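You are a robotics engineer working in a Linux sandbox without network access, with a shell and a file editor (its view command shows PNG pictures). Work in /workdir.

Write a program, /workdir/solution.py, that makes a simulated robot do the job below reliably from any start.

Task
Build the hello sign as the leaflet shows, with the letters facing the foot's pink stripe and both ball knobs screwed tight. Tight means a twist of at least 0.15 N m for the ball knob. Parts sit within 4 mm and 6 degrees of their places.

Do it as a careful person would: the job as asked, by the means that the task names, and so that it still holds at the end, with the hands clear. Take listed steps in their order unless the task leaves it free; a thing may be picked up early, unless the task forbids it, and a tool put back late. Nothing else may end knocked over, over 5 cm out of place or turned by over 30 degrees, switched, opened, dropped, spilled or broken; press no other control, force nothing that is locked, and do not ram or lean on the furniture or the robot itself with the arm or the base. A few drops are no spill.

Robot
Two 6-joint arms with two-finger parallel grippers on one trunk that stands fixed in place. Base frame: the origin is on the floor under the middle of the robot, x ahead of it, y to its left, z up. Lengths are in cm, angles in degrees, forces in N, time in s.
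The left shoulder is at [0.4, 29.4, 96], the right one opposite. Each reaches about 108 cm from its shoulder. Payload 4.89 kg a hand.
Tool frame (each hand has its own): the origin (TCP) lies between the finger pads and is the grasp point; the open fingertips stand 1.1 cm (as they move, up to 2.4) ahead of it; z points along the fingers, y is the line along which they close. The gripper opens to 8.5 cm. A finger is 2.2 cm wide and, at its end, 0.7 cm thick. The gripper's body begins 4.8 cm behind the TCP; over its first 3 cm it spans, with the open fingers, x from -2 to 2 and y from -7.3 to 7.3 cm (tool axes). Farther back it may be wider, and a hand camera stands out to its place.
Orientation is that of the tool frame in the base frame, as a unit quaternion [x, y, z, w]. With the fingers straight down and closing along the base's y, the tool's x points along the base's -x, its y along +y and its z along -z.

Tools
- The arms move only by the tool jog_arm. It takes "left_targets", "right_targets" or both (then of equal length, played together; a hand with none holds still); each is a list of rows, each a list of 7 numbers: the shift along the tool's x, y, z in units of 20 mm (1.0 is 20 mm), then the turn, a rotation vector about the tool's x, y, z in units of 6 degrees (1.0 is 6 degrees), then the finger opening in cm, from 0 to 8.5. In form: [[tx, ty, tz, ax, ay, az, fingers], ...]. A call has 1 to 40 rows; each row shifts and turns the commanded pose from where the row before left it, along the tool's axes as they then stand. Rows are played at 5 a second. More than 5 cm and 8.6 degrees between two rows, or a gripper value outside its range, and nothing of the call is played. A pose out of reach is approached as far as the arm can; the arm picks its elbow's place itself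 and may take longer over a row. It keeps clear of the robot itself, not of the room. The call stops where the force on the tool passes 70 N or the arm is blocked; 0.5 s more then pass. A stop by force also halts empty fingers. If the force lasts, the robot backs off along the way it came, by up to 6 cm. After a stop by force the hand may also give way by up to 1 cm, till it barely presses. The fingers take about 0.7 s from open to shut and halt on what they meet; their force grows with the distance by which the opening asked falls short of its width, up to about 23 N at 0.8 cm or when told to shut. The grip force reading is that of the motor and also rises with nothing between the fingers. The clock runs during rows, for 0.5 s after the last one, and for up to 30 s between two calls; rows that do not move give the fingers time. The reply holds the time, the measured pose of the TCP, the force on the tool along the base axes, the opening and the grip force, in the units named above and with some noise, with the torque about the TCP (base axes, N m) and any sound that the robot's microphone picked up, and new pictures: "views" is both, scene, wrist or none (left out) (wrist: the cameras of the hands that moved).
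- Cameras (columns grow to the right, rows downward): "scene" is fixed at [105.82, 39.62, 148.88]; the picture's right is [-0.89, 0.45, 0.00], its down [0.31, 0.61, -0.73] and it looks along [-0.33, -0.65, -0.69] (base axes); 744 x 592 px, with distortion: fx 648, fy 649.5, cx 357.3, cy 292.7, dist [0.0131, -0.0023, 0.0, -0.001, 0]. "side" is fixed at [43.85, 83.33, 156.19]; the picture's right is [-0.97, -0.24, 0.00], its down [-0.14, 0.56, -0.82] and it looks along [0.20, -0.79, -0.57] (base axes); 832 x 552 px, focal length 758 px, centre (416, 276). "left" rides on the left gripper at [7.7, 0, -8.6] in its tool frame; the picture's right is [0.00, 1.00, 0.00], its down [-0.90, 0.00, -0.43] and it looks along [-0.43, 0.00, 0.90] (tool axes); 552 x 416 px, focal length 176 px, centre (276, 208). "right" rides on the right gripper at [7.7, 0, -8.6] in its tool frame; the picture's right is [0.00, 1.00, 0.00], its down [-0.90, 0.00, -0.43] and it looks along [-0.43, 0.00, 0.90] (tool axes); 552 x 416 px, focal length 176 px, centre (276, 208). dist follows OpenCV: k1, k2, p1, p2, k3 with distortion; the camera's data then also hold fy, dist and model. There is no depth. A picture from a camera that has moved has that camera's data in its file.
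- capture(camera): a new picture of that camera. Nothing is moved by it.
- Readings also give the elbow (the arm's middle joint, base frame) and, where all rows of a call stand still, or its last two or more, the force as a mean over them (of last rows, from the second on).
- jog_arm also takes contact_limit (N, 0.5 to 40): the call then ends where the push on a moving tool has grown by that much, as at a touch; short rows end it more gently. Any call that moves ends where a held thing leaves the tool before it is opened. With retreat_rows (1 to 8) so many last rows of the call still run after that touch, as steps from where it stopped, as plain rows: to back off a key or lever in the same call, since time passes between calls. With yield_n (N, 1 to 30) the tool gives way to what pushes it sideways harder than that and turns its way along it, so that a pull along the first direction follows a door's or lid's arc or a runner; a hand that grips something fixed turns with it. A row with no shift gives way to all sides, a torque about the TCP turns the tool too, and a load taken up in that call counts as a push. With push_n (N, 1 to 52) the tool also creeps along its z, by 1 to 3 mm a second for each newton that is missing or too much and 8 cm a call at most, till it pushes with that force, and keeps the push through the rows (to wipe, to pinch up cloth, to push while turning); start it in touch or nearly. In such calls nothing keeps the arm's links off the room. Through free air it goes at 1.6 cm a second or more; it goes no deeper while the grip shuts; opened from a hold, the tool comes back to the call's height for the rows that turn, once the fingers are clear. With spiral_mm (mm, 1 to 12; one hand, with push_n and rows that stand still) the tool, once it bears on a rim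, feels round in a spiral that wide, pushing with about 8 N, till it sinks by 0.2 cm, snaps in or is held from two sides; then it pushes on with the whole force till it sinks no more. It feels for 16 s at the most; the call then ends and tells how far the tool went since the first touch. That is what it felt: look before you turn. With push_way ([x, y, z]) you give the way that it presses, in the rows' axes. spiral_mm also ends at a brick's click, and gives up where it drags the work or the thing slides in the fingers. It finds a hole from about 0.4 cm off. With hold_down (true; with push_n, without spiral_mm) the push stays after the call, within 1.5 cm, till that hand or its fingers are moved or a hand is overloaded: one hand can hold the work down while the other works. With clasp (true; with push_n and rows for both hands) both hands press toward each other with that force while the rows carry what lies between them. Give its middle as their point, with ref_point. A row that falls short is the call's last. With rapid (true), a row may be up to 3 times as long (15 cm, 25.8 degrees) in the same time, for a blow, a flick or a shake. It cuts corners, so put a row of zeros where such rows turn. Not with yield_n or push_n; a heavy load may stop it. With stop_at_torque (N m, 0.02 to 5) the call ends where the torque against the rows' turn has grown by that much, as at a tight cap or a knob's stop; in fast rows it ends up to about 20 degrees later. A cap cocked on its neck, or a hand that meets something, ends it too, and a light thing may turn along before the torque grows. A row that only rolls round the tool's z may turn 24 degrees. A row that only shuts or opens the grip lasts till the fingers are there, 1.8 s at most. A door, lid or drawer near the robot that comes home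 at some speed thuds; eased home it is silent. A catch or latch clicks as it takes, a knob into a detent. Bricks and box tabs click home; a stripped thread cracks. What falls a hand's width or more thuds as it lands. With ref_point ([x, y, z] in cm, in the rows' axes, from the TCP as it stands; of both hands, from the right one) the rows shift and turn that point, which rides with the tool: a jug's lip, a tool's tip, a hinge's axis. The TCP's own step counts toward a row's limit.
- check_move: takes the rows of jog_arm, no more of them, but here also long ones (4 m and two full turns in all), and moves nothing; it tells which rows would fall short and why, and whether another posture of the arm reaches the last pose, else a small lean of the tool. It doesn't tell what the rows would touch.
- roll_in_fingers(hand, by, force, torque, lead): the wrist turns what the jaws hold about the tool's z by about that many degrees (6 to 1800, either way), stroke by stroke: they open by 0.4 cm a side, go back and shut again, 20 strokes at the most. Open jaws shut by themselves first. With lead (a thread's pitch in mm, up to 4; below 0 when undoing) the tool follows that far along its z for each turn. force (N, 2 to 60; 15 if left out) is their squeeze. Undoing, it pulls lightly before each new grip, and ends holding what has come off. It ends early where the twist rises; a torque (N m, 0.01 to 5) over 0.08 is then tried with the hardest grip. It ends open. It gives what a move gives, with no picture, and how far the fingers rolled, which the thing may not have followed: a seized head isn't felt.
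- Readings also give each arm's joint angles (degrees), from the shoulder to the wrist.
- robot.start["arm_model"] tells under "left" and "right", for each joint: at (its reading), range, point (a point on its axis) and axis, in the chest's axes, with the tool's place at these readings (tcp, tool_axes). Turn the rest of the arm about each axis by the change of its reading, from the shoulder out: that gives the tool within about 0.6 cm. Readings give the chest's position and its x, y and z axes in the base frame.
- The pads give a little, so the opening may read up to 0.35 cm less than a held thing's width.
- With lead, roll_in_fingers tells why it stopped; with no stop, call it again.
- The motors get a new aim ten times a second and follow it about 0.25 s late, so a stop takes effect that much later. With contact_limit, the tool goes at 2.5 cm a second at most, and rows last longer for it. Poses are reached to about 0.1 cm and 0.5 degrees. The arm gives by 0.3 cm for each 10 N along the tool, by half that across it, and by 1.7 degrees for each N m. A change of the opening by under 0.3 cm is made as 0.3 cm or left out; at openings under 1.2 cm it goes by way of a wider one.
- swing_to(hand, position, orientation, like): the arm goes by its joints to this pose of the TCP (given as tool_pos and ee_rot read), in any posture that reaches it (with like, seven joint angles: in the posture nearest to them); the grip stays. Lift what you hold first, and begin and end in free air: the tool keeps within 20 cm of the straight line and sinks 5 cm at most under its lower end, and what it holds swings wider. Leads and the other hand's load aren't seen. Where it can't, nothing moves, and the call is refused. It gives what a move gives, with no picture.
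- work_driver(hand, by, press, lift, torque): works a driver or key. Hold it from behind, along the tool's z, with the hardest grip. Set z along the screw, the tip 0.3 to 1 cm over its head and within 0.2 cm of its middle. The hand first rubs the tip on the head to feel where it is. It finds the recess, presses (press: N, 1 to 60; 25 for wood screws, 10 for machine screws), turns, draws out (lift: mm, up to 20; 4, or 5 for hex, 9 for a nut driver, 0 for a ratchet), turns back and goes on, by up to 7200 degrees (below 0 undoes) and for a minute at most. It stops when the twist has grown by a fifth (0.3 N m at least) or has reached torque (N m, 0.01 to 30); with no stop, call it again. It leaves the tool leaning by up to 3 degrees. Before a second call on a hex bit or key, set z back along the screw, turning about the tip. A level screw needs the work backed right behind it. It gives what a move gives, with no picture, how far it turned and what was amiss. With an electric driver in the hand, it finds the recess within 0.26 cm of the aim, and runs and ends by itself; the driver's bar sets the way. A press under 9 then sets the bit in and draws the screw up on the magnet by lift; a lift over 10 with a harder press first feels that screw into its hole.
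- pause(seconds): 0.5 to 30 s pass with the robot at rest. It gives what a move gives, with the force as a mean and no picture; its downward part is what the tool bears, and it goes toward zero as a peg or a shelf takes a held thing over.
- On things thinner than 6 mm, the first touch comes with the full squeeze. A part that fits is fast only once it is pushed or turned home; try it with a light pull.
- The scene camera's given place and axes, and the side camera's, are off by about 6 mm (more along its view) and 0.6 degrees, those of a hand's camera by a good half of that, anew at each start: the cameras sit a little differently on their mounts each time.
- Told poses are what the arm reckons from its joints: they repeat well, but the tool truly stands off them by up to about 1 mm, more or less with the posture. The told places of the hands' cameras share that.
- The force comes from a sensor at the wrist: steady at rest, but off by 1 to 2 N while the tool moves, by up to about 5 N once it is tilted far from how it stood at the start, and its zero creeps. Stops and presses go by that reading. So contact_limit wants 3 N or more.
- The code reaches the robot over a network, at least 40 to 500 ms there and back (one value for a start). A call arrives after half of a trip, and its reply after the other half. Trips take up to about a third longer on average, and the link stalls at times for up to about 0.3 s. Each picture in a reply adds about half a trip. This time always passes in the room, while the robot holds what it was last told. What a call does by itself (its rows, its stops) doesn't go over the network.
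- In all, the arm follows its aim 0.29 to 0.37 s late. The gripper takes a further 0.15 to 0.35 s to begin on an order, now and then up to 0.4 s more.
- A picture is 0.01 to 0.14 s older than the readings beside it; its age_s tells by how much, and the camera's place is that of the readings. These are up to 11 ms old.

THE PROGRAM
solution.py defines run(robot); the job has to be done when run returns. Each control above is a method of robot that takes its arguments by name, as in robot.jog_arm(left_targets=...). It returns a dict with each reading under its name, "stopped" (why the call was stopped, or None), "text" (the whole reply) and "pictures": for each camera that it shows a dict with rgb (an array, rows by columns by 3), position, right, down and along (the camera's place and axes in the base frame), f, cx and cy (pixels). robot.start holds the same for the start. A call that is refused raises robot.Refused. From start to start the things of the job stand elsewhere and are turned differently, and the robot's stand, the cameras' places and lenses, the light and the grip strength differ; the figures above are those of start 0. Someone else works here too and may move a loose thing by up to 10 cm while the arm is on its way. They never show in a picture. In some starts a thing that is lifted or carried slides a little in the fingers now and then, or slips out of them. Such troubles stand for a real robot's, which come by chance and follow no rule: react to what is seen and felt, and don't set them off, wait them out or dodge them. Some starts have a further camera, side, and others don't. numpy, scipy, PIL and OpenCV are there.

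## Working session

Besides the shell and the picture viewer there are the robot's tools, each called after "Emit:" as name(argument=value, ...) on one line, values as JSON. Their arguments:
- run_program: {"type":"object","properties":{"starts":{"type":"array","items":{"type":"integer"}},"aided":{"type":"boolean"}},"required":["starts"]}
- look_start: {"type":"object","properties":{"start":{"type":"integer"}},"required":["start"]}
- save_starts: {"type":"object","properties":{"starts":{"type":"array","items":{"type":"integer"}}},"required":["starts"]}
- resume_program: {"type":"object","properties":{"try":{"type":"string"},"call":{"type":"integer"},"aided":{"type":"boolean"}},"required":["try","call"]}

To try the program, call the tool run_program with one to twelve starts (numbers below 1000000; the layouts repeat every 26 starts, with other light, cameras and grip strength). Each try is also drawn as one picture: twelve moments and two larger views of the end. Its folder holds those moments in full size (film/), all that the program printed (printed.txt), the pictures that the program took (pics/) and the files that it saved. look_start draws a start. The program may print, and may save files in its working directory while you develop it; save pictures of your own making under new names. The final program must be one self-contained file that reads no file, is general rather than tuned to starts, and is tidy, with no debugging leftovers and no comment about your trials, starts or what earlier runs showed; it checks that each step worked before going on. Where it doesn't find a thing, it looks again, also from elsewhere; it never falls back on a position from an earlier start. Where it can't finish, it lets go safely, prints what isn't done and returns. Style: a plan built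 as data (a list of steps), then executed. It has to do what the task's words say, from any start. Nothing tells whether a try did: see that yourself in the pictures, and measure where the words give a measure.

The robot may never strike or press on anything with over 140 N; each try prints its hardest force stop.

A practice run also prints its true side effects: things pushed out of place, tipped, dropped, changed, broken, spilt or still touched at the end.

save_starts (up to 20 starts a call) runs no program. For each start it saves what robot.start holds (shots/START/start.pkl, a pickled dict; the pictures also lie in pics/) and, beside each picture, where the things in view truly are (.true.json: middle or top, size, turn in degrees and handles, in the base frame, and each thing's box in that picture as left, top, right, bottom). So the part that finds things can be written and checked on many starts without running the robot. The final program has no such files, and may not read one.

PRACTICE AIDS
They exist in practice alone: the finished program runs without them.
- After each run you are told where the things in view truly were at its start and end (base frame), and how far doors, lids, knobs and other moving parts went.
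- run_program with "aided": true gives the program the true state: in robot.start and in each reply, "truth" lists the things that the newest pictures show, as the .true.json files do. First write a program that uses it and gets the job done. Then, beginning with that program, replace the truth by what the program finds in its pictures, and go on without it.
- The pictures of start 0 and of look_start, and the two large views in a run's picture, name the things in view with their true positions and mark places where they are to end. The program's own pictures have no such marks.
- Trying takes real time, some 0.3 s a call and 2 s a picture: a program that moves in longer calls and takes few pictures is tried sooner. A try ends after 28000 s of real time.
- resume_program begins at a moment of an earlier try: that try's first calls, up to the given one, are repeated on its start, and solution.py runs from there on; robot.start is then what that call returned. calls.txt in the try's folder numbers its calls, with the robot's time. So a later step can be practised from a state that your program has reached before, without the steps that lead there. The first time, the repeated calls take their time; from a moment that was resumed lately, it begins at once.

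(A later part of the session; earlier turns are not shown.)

```bash
cd /workdir && grep -h "CARRY.*letter" runs/0[34]*/log.txt | awk '{print $4,$5,$10,$12,$13}' | sort | uniq -c | sort -k3,3 -k4,4 | awk '$3=="last"' | awk '{print $4}' | sort | uniq -c; cat dev/d_plan.py
```

```text
     10 1.4


# ---------------------------------------------------------------- planning

PLAY = 1.2          # the fingers open this much wider than what they take
RUN_IN = 4.5        # length of the straight way in to a grasp and out of it
ROOMY = 1.5         # clearance that is kept in free travel
REGRASP = 6.0       # cost of setting a part down and taking it anew
ROLL = (-0.6, 3.0, 1.3)     # a fingertip that rolls a knob: where it starts, how far it goes, how far the knob goes


@dataclass
class Stance:
    """A pose in which a part stands by itself, and how far it has to rise from there to be well free.

    `host` is the thing that it is plugged into, if any, and `slant` how far the hand may lean there.
    """
    pose: np.ndarray
    rise: float = 1.0
    cost: float = 0.0
    host: object = None
    slant: float = 80.0


class Planner:
    def __init__(self, linkage):
        self.linkage = linkage
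        self.random = np.random.default_rng(1)

    def slack(self, joints, gap, obstacles, load=None, enough=ROOMY):
        """How much room each posture leaves round the arm, the hand and what it holds, up to `enough`."""
        if len(joints) > 2000:
            return np.concatenate([self.slack(some, gap, obstacles, load, enough) for some in np.array_split(joints, 8)])
        links = self.linkage.links(joints)
        tools, balls = links[-1], self.linkage.balls(links)
        hand = hand_shape(round(float(gap), 1)).grown(HAND_MARGINS)
        boxes = hand if load is None else Boxes.joined([hand, load])
        room = clearance(tools[:, None] @ boxes.frames, boxes.halves, obstacles, enough)
        room = np.minimum(room, (obstacles.distances(balls).min(-1) - ARM_RADII).min(-1) - 0.5)
        own = boxes.distances(carry(inverse(tools), balls[:, FOREARM_BALLS])).min(-1)
        return np.minimum(room, (own - ARM_RADII[FOREARM_BALLS]).min(-1) - 0.5)

    def strain(self, joints):
        """How awkward postures are: stretched out, or near a wrist's limit."""
        return (np.maximum(30 - joints[..., 2], 0) / 15 + np.maximum(np.abs(joints[..., 4] - 90) - 45, 0) / 25
                + np.maximum(np.abs(joints[..., 5]) - 150, 0) / 20)

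    def rate(self, tools, widths, openings, rise, obstacles):
        """The cost of having the hand at each pose: it comes in open, shuts and rises. Infinite where it cannot."""
        stops = np.array([tools, tools @ shift(z=-RUN_IN / 2), tools @ shift(z=-RUN_IN), shift(z=rise) @ tools])
        joints, reached = self.linkage.solve(stops)
        fine = reached.all(0) & (np.abs(joints - joints[0]).max((0, 2)) < 70)
        room = np.where(fine, ROOMY, -1.0)
        for stop, gaps in ((0, openings), (2, openings), (1, openings), (0, widths), (3, widths)):
            for gap in np.unique(gaps[room > 0]):
                some = np.flatnonzero((gaps == gap) & (room > 0))
                room[some] = np.minimum(room[some], self.slack(joints[stop, some], gap, obstacles, enough=1.0))
        slant = np.degrees(np.arccos(np.clip(-tools[:, 2, 2], -1, 1)))
        cost = self.strain(joints[0]) + (slant / 55) ** 2 + 1.5 * (1 - room) ** 2
        return np.where(room > 0, cost, np.inf)

    def keeps_off(self, kind, poses, tools):
        """Whether the arm itself stays clear of a part while the hand comes in to it and holds it."""
        joints = self.linkage.solve(np.array([tools, tools @ shift(z=-RUN_IN)]))[0]
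        balls = carry(inverse(poses), self.linkage.balls(self.linkage.links(joints)))
        return (kind.boxes.distances(balls).min(-1) - ARM_RADII).min((0, 2)) > 0.7

    def path(self, start, goal, gap, obstacles, load=None, allowed=None):
        """Postures that lead from one to another clear of everything, or None. `allowed` vets the tool's poses."""
        ends = np.array([start, goal])
        for roomy, growth, rounds in ((3.0, 0.12, 16), (1.6, 0.05, 30), (0.8, 0.01, 80)):
            spare = np.minimum(self.slack(ends, gap, obstacles, load, roomy), roomy) - 0.1

            def free(joints):
                away = np.linalg.norm((joints[:, None] - ends) * JOINT_SWEEP, axis=-1)
                needed = np.minimum((spare + growth * away).min(1), roomy - 0.1)
                fine = self.slack(joints, gap, obstacles, load, roomy) >= needed
                return fine if allowed is None else fine & allowed(self.linkage.tool(joints))

            way = self.connect(ends, free, rounds)
            if way is not None:
                return self.shortened(way, free)
        return None

    @staticmethod
    def advance(starts, goals, free, stride=1.0):
        """The share of each straight way that is free."""
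        counts = (np.linalg.norm((goals - starts) * JOINT_SWEEP, axis=-1) / stride).astype(int) + 1
        done, going = np.zeros(len(starts), int), np.arange(len(starts))
        while len(going):
            steps = np.minimum(done[going, None] + np.arange(1, max(64 // len(going), 6) + 1), counts[going, None])
            joints = starts[going, None] + (steps / counts[going, None])[..., None] * (goals - starts)[going, None]
            fine = np.logical_and.accumulate(free(joints.reshape(-1, 6)).reshape(steps.shape), 1)
            done[going] = np.maximum(done[going], (steps * fine).max(1))
            going = going[fine[:, -1] & (done[going] < counts[going])]
        return done / counts

    def connect(self, ends, free, rounds):
        """Grows a tree of free ways from each end till the two meet."""
        nodes, parents, sides = ends, np.array([-1, -1]), np.array([0, 1])

        def grow(side, targets):
            nonlocal nodes, parents, sides
            own = np.flatnonzero(sides == side)
            near = own[np.linalg.norm((nodes[own] - targets[:, None]) * JOINT_SWEEP, axis=-1).argmin(1)]
            share = self.advance(nodes[near], targets, free)
            kept = np.flatnonzero(share > 0)
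            reached = nodes[near] + share[:, None] * (targets - nodes[near])
            nodes, parents = np.vstack([nodes, reached[kept]]), np.r_[parents, near[kept]]
            sides = np.r_[sides, np.full(len(kept), side)]
            return len(nodes) - len(kept) + np.arange(len(kept)), kept, share[kept]

        def lineage(node):
            return [] if node < 0 else [nodes[node], *lineage(parents[node])]

        fresh = np.array([1])
        for number in range(rounds):
            side = number % 2
            if len(fresh):
                added, kept, share = grow(side, nodes[fresh])
                if (share == 1).any():
                    ways = [np.array(lineage(a)[:0:-1] + lineage(b))
                            for a, b in zip(added[share == 1], fresh[kept[share == 1]])]
                    way = min(ways, key=lambda w: np.linalg.norm(np.diff(w, axis=0) * JOINT_SWEEP, axis=-1).sum())
                    return way[::-1] if side else way
            fresh = grow(side, self.detours(nodes[sides == side], nodes[sides != side]))[0]
        return None

    def detours(self, near, far, count=20):
        """Random postures round and above some others, some of them part of the way to further ones."""
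        near, far = self.random.choice(near, count), self.random.choice(far, count)
        tools = self.linkage.tool(near + np.clip(self.random.uniform(-1, 0.7, (count, 1)), 0, 1) * (far - near))
        spread = self.random.uniform(3, 16, (count, 1))
        step = spread * (self.random.uniform(0, 1, (count, 1)) * Z + self.random.normal(0, 0.4, (count, 3))
                         - self.random.uniform(0, 0.5, (count, 1)) * tools[:, :3, 2])
        sway = Rotation.from_rotvec(spread / 70 * self.random.normal(0, 1, (count, 3))).as_matrix()
        joints, reached = self.linkage.solve(pose(step) @ tools @ pose(axes=sway))
        return np.vstack([joints[reached], far[:1]])

    def shortened(self, way, free):
        """Cuts the corners of a way where that is free."""
        for _ in range(2 if len(way) > 2 else 0):
            dense = np.vstack([np.linspace(a, b, 3, endpoint=False) for a, b in zip(way, way[1:])] + [way[-1:]])[::-1]
            kept = [0]
            while kept[-1] < len(dense) - 1:
                later = dense[kept[-1] + 1:]
                share = self.advance(np.broadcast_to(dense[kept[-1]], later.shape), later, free)
                kept.append(kept[-1] + 1 + np.flatnonzero(share == 1).max(initial=0))
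            way = dense[kept]
        return way

    def prices(self, kind, stances, obstacles, wanted=True, askew=False, grasps=None):
        """For each stance and grasp: the least cost, the part's pose with it, and how much wider the fingers open."""
        grasps = grasps or kind.grasps
        poses = np.array([stance.pose for stance in stances])[:, None, None] @ kind.alike[:, None]
        wider = np.zeros((len(kind.alike), len(grasps.widths)))
        if askew:
            poses, wider = yielding(kind, poses[0], obstacles)
        tools = poses @ grasps.tools
        worth = wanted & (-tools[..., 2, 2] > np.cos(np.radians(stances[0].slant))) & (grasps.widths + wider <= 8)
        stance, like, grasp = np.nonzero(worth)
        rises, costs = np.array([(s.rise, s.cost) for s in stances])[stance].T
        widths, extra = grasps.widths[grasp], wider[like, grasp]
        table = np.full(worth.shape, np.inf)
        table[worth] = (self.rate(tools[worth], widths, np.minimum(widths + PLAY + extra, WIDEST), rises, obstacles)
                        + costs + 4 * np.sqrt(extra))
        fine = np.isfinite(table)
        if kind in (POST, *TULIPS) and fine.any():
            table[fine] += np.where(self.keeps_off(kind, (tools @ inverse(grasps.tools))[fine], tools[fine]), 0, np.inf)
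        best = table.argmin(1)
        chosen = np.take_along_axis(tools, best[:, None, :, None, None], 1)[:, 0]
        return table.min(1), chosen @ inverse(grasps.tools), np.take_along_axis(wider, best, 0)

    def moves(self, kind, start, goals, stopovers, now, then=None):
        """Next moves that lead a part to one of its goals among the obstacles of `now`, the best first.

        `stopovers` gives the stances where it may be set down on the way. With `then`, the part only goes to a
        stopover for now, and the last move is to be made among those obstacles.
        """
        placing, place_poses, _ = self.prices(kind, goals, then or now)
        placing = placing + kind.grasps.costs
        finish, moves = placing.min(0), []
        if not np.isfinite(finish).any():
            return []
        if then is None:
            taking, take_poses, _ = self.prices(kind, [start], now, np.isfinite(finish))
            moves = [Move(taking[0, g] + finish[g], g, take_poses[0, g], 0.0, goals[k], place_poses[k, g], True)
                     for g, k in enumerate(placing.argmin(0)) if np.isfinite(taking[0, g] + finish[g])]
        if kind.rests and min((move.cost for move in moves), default=np.inf) > REGRASP:
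            moves += self.moves_by_way_of(kind, start, stopovers(), finish, now, then)
        return sorted(moves, key=lambda move: move.cost)

    def moves_by_way_of(self, kind, start, stances, finish, now, then):
        if not stances:
            return []
        taking, take_poses, wider = (column[0] for column in self.prices(kind, [start], now, askew=True))
        if not np.isfinite(taking).any():
            return []
        carrying = 0.3 * kind.grasps.costs
        wanted = (taking + carrying < (taking + carrying).min() + 8) | np.isfinite(finish)
        setting, set_poses, _ = self.prices(kind, stances, now, wanted)
        last = setting if then is None else self.prices(kind, stances, then, np.isfinite(finish))[0]
        onward = (last + finish).min(1)
        at_once = np.array([then is None or stance.host is None for stance in stances])
        if not np.isfinite(taking + setting + onward[:, None])[at_once].any():
            setting, set_poses, _ = self.prices(kind, stances, now, np.isfinite(taking) | (carrying < 2))
            for _ in range(2):
                via = (setting + carrying + REGRASP + onward[:, None]).min(0)
                onward = np.minimum(onward, (setting + via).min(1))
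        onward[~at_once] = np.inf
        total = taking + carrying + setting + REGRASP + onward[:, None]
        return [Move(total[k, g], g, take_poses[g], wider[g], stances[k], set_poses[k, g], False)
                for k, g in zip(*np.unravel_index(np.argsort(total, axis=None)[:40], total.shape))
                if np.isfinite(total[k, g])]

    def drags(self, kind, frame, shifts, obstacles, middle):
        """Drags that make a part easier to take, or else bring it nearer the work's middle, the best first."""
        body = kind.boxes.only([0]).at(frame)
        lengthwise = body.halves * (body.halves > 5)
        spots = np.unique(carry(body.frames[0], lengthwise * [[-0.7], [0], [0.7]]), axis=0)
        surface = carry(frame, kind.look.points)
        spots[:, 2] = [surface[np.linalg.norm((surface - spot)[:, :2], axis=1) < 2.2, 2].max() for spot in spots]
        tools = touches(spots)
        costs = np.linalg.norm((tools[:, :3, 3] - body.frames[0, :3, 3])[:, :2], axis=1) / 4
        costs += self.rate(tools, 0 * costs, 0 * costs, 1.0, obstacles)
        best = np.argsort(costs)[:min(np.isfinite(costs).sum(), 400)]
        if not len(best):
            return
        ease = np.array([np.exp(-self.prices(kind, [Stance(there)], obstacles, askew=True)[0] / 2).sum()
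                         + np.exp(-7 - np.linalg.norm(Thing(kind, there).middle - middle) / 5)
                         for there in (frame, *pose(shifts) @ frame)])
        topples = (kind is RAIL) * (np.abs(unit(shifts) @ frame[:3, 2]) > 0.9)
        gains = (ease[1:] + topples) / (1 + np.linalg.norm(shifts, axis=1) / 20) - 1.2 * ease[0]
        for step in shifts[np.argsort(-gains)[:(gains > 0).sum()]]:
            start, stroke, step = np.outer(ROLL, unit(step)) if kind is KNOB else (0 * step, step, step)
            cost = costs[best] + sum(self.rate(pose(start + share * stroke) @ tools[best], 0 * best, 0 * best, 1.0,
                                               obstacles) for share in (0, 0.5, 1))
            if np.isfinite(cost).any():
                yield Drag(pose(start) @ tools[best[cost.argmin()]], stroke, pose(step) @ frame)


def touches(spots):
    """Poses in which the lowest edge of the shut fingertips rests on one of some spots."""
    turns = (turn(Z, np.arange(0, 360, 7.5))[:, None, None] @ turn(Y, np.arange(180, 105, -5))[:, None]
             @ turn(Z, [0, 90, 180, 270])).reshape(-1, 4, 4)
    edges = np.sign(turns[:, 2, :3].round(6)) * (-1.1, -0.7, -fingertip(0))
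    return (pose(spots)[:, None] @ turns @ pose(-edges)).reshape(-1, 4, 4)


@dataclass
class Move:
    """Taking a part with one grasp and setting it somewhere."""
    cost: float
    grasp: int
    source: np.ndarray
    wider: float
    stance: Stance
    target: np.ndarray
    last: bool


@dataclass
class Drag:
    """A stroke of the shut fingers that slides a part toward a target."""
    tool: np.ndarray
    stroke: np.ndarray
    target: np.ndarray


def yielding(kind, likes, obstacles):
    """The poses that a part takes on when fingers shut on it askew, and how much wider they open for that.

    Both are given for each way and each grasp. A lying post rolls between the fingers, and flat sides turn to the pads.
    """
    widths = kind.grasps.widths
    poses, wider = [np.broadcast_to(like, kind.grasps.tools.shape) for like in likes], [0 * widths] * len(likes)
    for like in likes if kind in (RAIL, *TILES) else ():
        tools = like @ kind.grasps.tools
        pivots = (tools @ shift(z=fingertip(widths) - 0.6))[:, :3, 3]
        for angle in (-50, -40, -30, -15, 15, 30, 40, 50):
            poses.append(pose(pivots) @ turn(Z, angle) @ pose(-pivots) @ like)
            room = clearance((shift(z=0.3) @ poses[-1])[:, None] @ kind.boxes.frames, kind.boxes.halves, obstacles, 1)
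            span = (widths + 2.2 * np.sin(np.radians(abs(angle)))) / np.cos(np.radians(angle))
            wider.append(np.where((room > 0.25) & (np.abs(tools[:, 2, 1]) < 0.1), (span - widths).round(1), WIDEST))
    for angle in (-24, -16, -8, 8, 16, 24) if kind is POST else ():
        rolled = likes[0, 0] @ turn(Z, angle)
        upward = max((side * rolled[:3, axis] for axis in (0, 1) for side in (1, -1)), key=lambda way: way[2])
        poses.append(np.broadcast_to(pose(upward * abs(angle) / 26) @ rolled, poses[0].shape))
        wider.append(0 * widths + round(abs(angle) / 50, 1))
    return np.array(poses)[None], np.array(wider)
```

```bash
cd /workdir && cat mock.py; cat ed.py; cat mkd.sh; cat cases.py; cat t46.py
```

```text
exec(open('lib.py').read())
import types,traceback,os
W=pickle.load(open('v/worlds.pkl','rb'))
KINDS={k.name:k for k in (*PARTS,FOOT,BLOCK,HOLDER,LEAFLET)}
VERB=int(os.environ.get('V',0))
class Refused(Exception):pass
class Fake:
    Refused=Refused
    def __init__(s,i):
        s.start=pickle.load(open(f'/workdir/shots/{i}/start.pkl','rb'));s.r=dict(s.start);s.calls=s.rows=s.pics=0;s.b=None;s.log=[]
        s.L={h:Linkage(h,s.start) for h in('left','right')}
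    def jog_arm(s,views=None,**kw):
        h='left' if 'left_targets' in kw else 'right';rows=kw[h+'_targets'];s.calls+=1;s.rows+=len(rows)
        T=pose(s.r[h+'_tool_pos'],Rotation.from_quat(s.r[h+'_ee_rot']).as_matrix());q0=np.delete(s.r[h+'_joint angles'],2)
        assert 1<=len(rows)<=40
        for r in rows:
            assert np.linalg.norm(r[:3])*2<=5 and np.linalg.norm(r[3:6])*6<=8.6,r
            T=twisted(T,np.r_[2*np.array(r[:3]),np.radians(6*np.array(r[3:6]))]);q,ok=s.L[h].solve(T)
            if np.abs(q-q0).max()>40:print('JUMP',q0,q)
            if not ok and (np.maximum(JOINT_LOW-q,q-JOINT_HIGH).max()>2):print('OUT',q)
            q0=q
        g=rows[-1][6]
        if g==0:g=s.b.mover.width or 0
        s.r['stopped']=None
        s.r=dict(s.r);s.r.update({h+'_tool_pos':T[:3,3],h+'_ee_rot':Rotation.from_matrix(T[:3,:3]).as_quat(),h+'_joint angles':np.insert(q,2,0),h+'_finger_gap':g,'stopped':None})
        return s.r
    def pause(s,**kw):return s.r
    def roll_in_fingers(s,**kw):
        s.r=dict(s.r,stopped='the twist at the wrist rose to the torque asked for');return s.r
def capture(e,name=None):
    e.arm.robot.pics+=1;v=types.SimpleNamespace(frame=e.arm.tool@CAMERA_IN_TOOL if name is None else pose((105,39,148)));e.views.append(v);return v
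Eyes.capture=capture
Eyes.refit=lambda *a,**k:True
Eyes.glance=lambda e:[e.capture(),e.capture("scene")]
def spot(e,t):t.sure=True;return True
Eyes.spot=spot
def survey(e):
    for p in SURVEY:e.look(e.bench.place(*p),FAR)
    e.bench.things=[Thing(KINDS[n],P,True) for n,P in W[e.arm.robot.i][1]];e.bench.unknown=NOTHING;e.arm.robot.world=e.bench
Eyes.survey=survey
_pick=Builder.pick_up
def pick(b,e):
    t=time.process_time();m=_pick(b,e);part,then=e.part,e.then
    g=part.kind.grasps;sl=lambda P:round(np.degrees(np.arccos(min(1,-(P@g.tools[m.grasp])[2,2]))))
    n=part.kind.name.replace('letter ','').replace(' tulip','')
    b.arm.robot.log.append(n+('' if m.last else '~' if then is None else '^'))
    if VERB:print(f'  {part.kind.name:14} last {m.last} aside {then is not None} cost {m.cost:.1f} w {g.widths[m.grasp]} slants {sl(m.source)} {sl(m.target)} wider {m.wider} to',(inverse(b.bench.table.pose)@m.target)[:3,3],f'{time.process_time()-t:.1f}s')
    return m
Builder.pick_up=pick
_drag=Mover.drag
def drag(m,tool,step):
    m.arm.robot.log.append('DRAG');_drag(m,tool,step)
    if VERB:print('  drag',inverse(m.bench.table.pose)[:3,:3]@step,'slant %.0f'%np.degrees(np.arccos(min(1,-tool[2,2]))))
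Mover.drag=drag
_init=Builder.__init__
def init(b,robot,plan):robot.b=b;_init(b,robot,plan)
Builder.do=lambda b,step:getattr(b,step.action)(step)
def dump(b,part,f):pickle.dump((b.arm.robot.i,b.bench.table.pose,[(x.kind.name,x.pose,x.seated) for x in b.bench.things],b.bench.things.index(part),[(s.title,b.bench.things.index(b.part_for[s])) for s in b.steps],b.arm.joints),open(f,'wb'))
def give_up(b):traceback.print_exc(0);dump(b,b.part_for[b.steps[0]],f'v/fail_{b.arm.robot.i}.pkl')
Builder.give_up=give_up
Builder.__init__=init
if __name__=='__main__':
  for i in map(int,sys.argv[1:]):
    r=Fake(i);r.i=i;find_table=lambda v:Thing(TABLE,W[i][0]);t=time.process_time();err=''
    try:run(r)
    except BaseException as e:err=repr(e)+(traceback.format_exc() if not isinstance(e,(Trouble,SystemExit)) else '')
    print(i,f'{time.process_time()-t:.0f}s calls {r.calls} rows {r.rows} pics {r.pics}',' '.join(r.log),err,flush=True)
def sub(f,a,b,c=1):
    f='/workdir/dev/'+f+'.py';s=open(f).read();assert a in s,(f,a);assert c==0 or s.count(a)==1,('many',f,a);open(f,'w').write(s.replace(a,b))
def cut(f,a,b,new):
    f='/workdir/dev/'+f+'.py';s=open(f).read();i=s.index(a);j=s.index(b,i+1) if b else len(s);open(f,'w').write(s[:i]+new+s[j:])
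#!/bin/bash
./mk.sh a_geom.py b_arm.py c_kit.py d_plan.py e_arm.py f_see.py g_bench.py h_eyes.py i_build.py "$@"
exec(open('lib.py').read())
import os
# replays the find cases: error of the middle (cm), tilt found/true, share, lead
def terr(th,truth):
    k=th.kind;n=NAMES.get(k.name,'letter tile' if 'letter' in k.name else 'wooden tulip')
    c=[t for t in truth if t['name']==n]
    if not c:return 99,0,0
    cs=k.boxes.corners();mid=carry(th.pose,[(cs.min(0)+cs.max(0))/2 if k is not KNOB else (0,0,-.275)])[0]
    t=min(c,key=lambda t:np.linalg.norm(t['centre']-mid))
    return np.linalg.norm(mid-t['centre']),np.degrees(np.arccos(np.clip(th.pose[2,2],-1,1))),t['tilt']
def load(f):
    d=pickle.load(open(f,'rb'));b=Bench(Thing(TABLE,d['caps'][0]['table']));b.things=things_of(d);b.unknown=NOTHING
    return d,b,b.things[d['i']],[view_of(c) for c in d['caps']]
if __name__=='__main__':
  for f in sys.argv[1:]:
    d,b,th,V=load(f);t0=time.process_time();out=[]
    for k in d['counts']:
        t,lead=find(th.kind,V[:k],b.table.pose,b.blinds(th),[th.pose])
        if not t:out.append(f'{k}:none');continue
        th.pose=t.pose;e=terr(t,d['truth']);s=likeness(t,V[:k],b.blinds(th))[1];bad=e[0]>.5 or abs(e[1]-e[2])>7
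        out.append(f"{k}:{'!' if bad else ''}{e[0]:.1f} {e[1]:.0f}/{e[2]} s{s:.2f} l{lead:.0f}")
    print('BAD' if bad else '   ',os.path.basename(f)[:-4],th.kind.name.replace('letter ',''),' | '.join(out),f'{(time.process_time()-t0)/len(out):.1f}s',flush=True)
exec(open('lib.py').read())
# survey replay on real runs
for run in sys.argv[1:]:
    C=caps('/workdir/runs/'+run)[:12];cams={c['cam']:camera_for(c['cam']) for c in C};V=[view_of(c,cams) for c in C];t0=time.time()
    tr=list({(t['name'],tuple(t['centre'])):t for c in C for t in c['truth']}.values())
    e=Eyes.__new__(Eyes);e.bench=b=Bench(Thing(TABLE,C[0]['table']));e.cameras=cams;k=[0]
    def look(*a):
        if k[0]==0:e.views=list(V)
        k[0]+=1
    e.look=look;e.capture=lambda *a:None;info={}
    _f0=globals().setdefault('_f0',find)
    def find(kind,views,*a):
        t,l=_f0(kind,views,*a);info['last']=(l,likeness(t,views,a[1])[1] if t else 0);return t,l
    def search(thing):
        if not e.spot(thing):print('NONE',thing.kind.name);thing.pose=shift(z=-100)
        thing.info=info['last']
    e.search=search;e.survey()
    print(run,'%.0fs'%(time.time()-t0),b.table.pose[:3,3],heading(b.table.pose[:3,0]),{k:c.error*[1,1,1,57,57,57] for k,c in cams.items()})
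    print(' '.join(f"{t.kind.name.replace('letter ','')[:6]}:{t.info[0]:.0f}/{t.info[1]:.2f}/{np.abs(x[0]).max():.2f}" for t in b.things[1:] for x in [error(t,tr)] if x))
```

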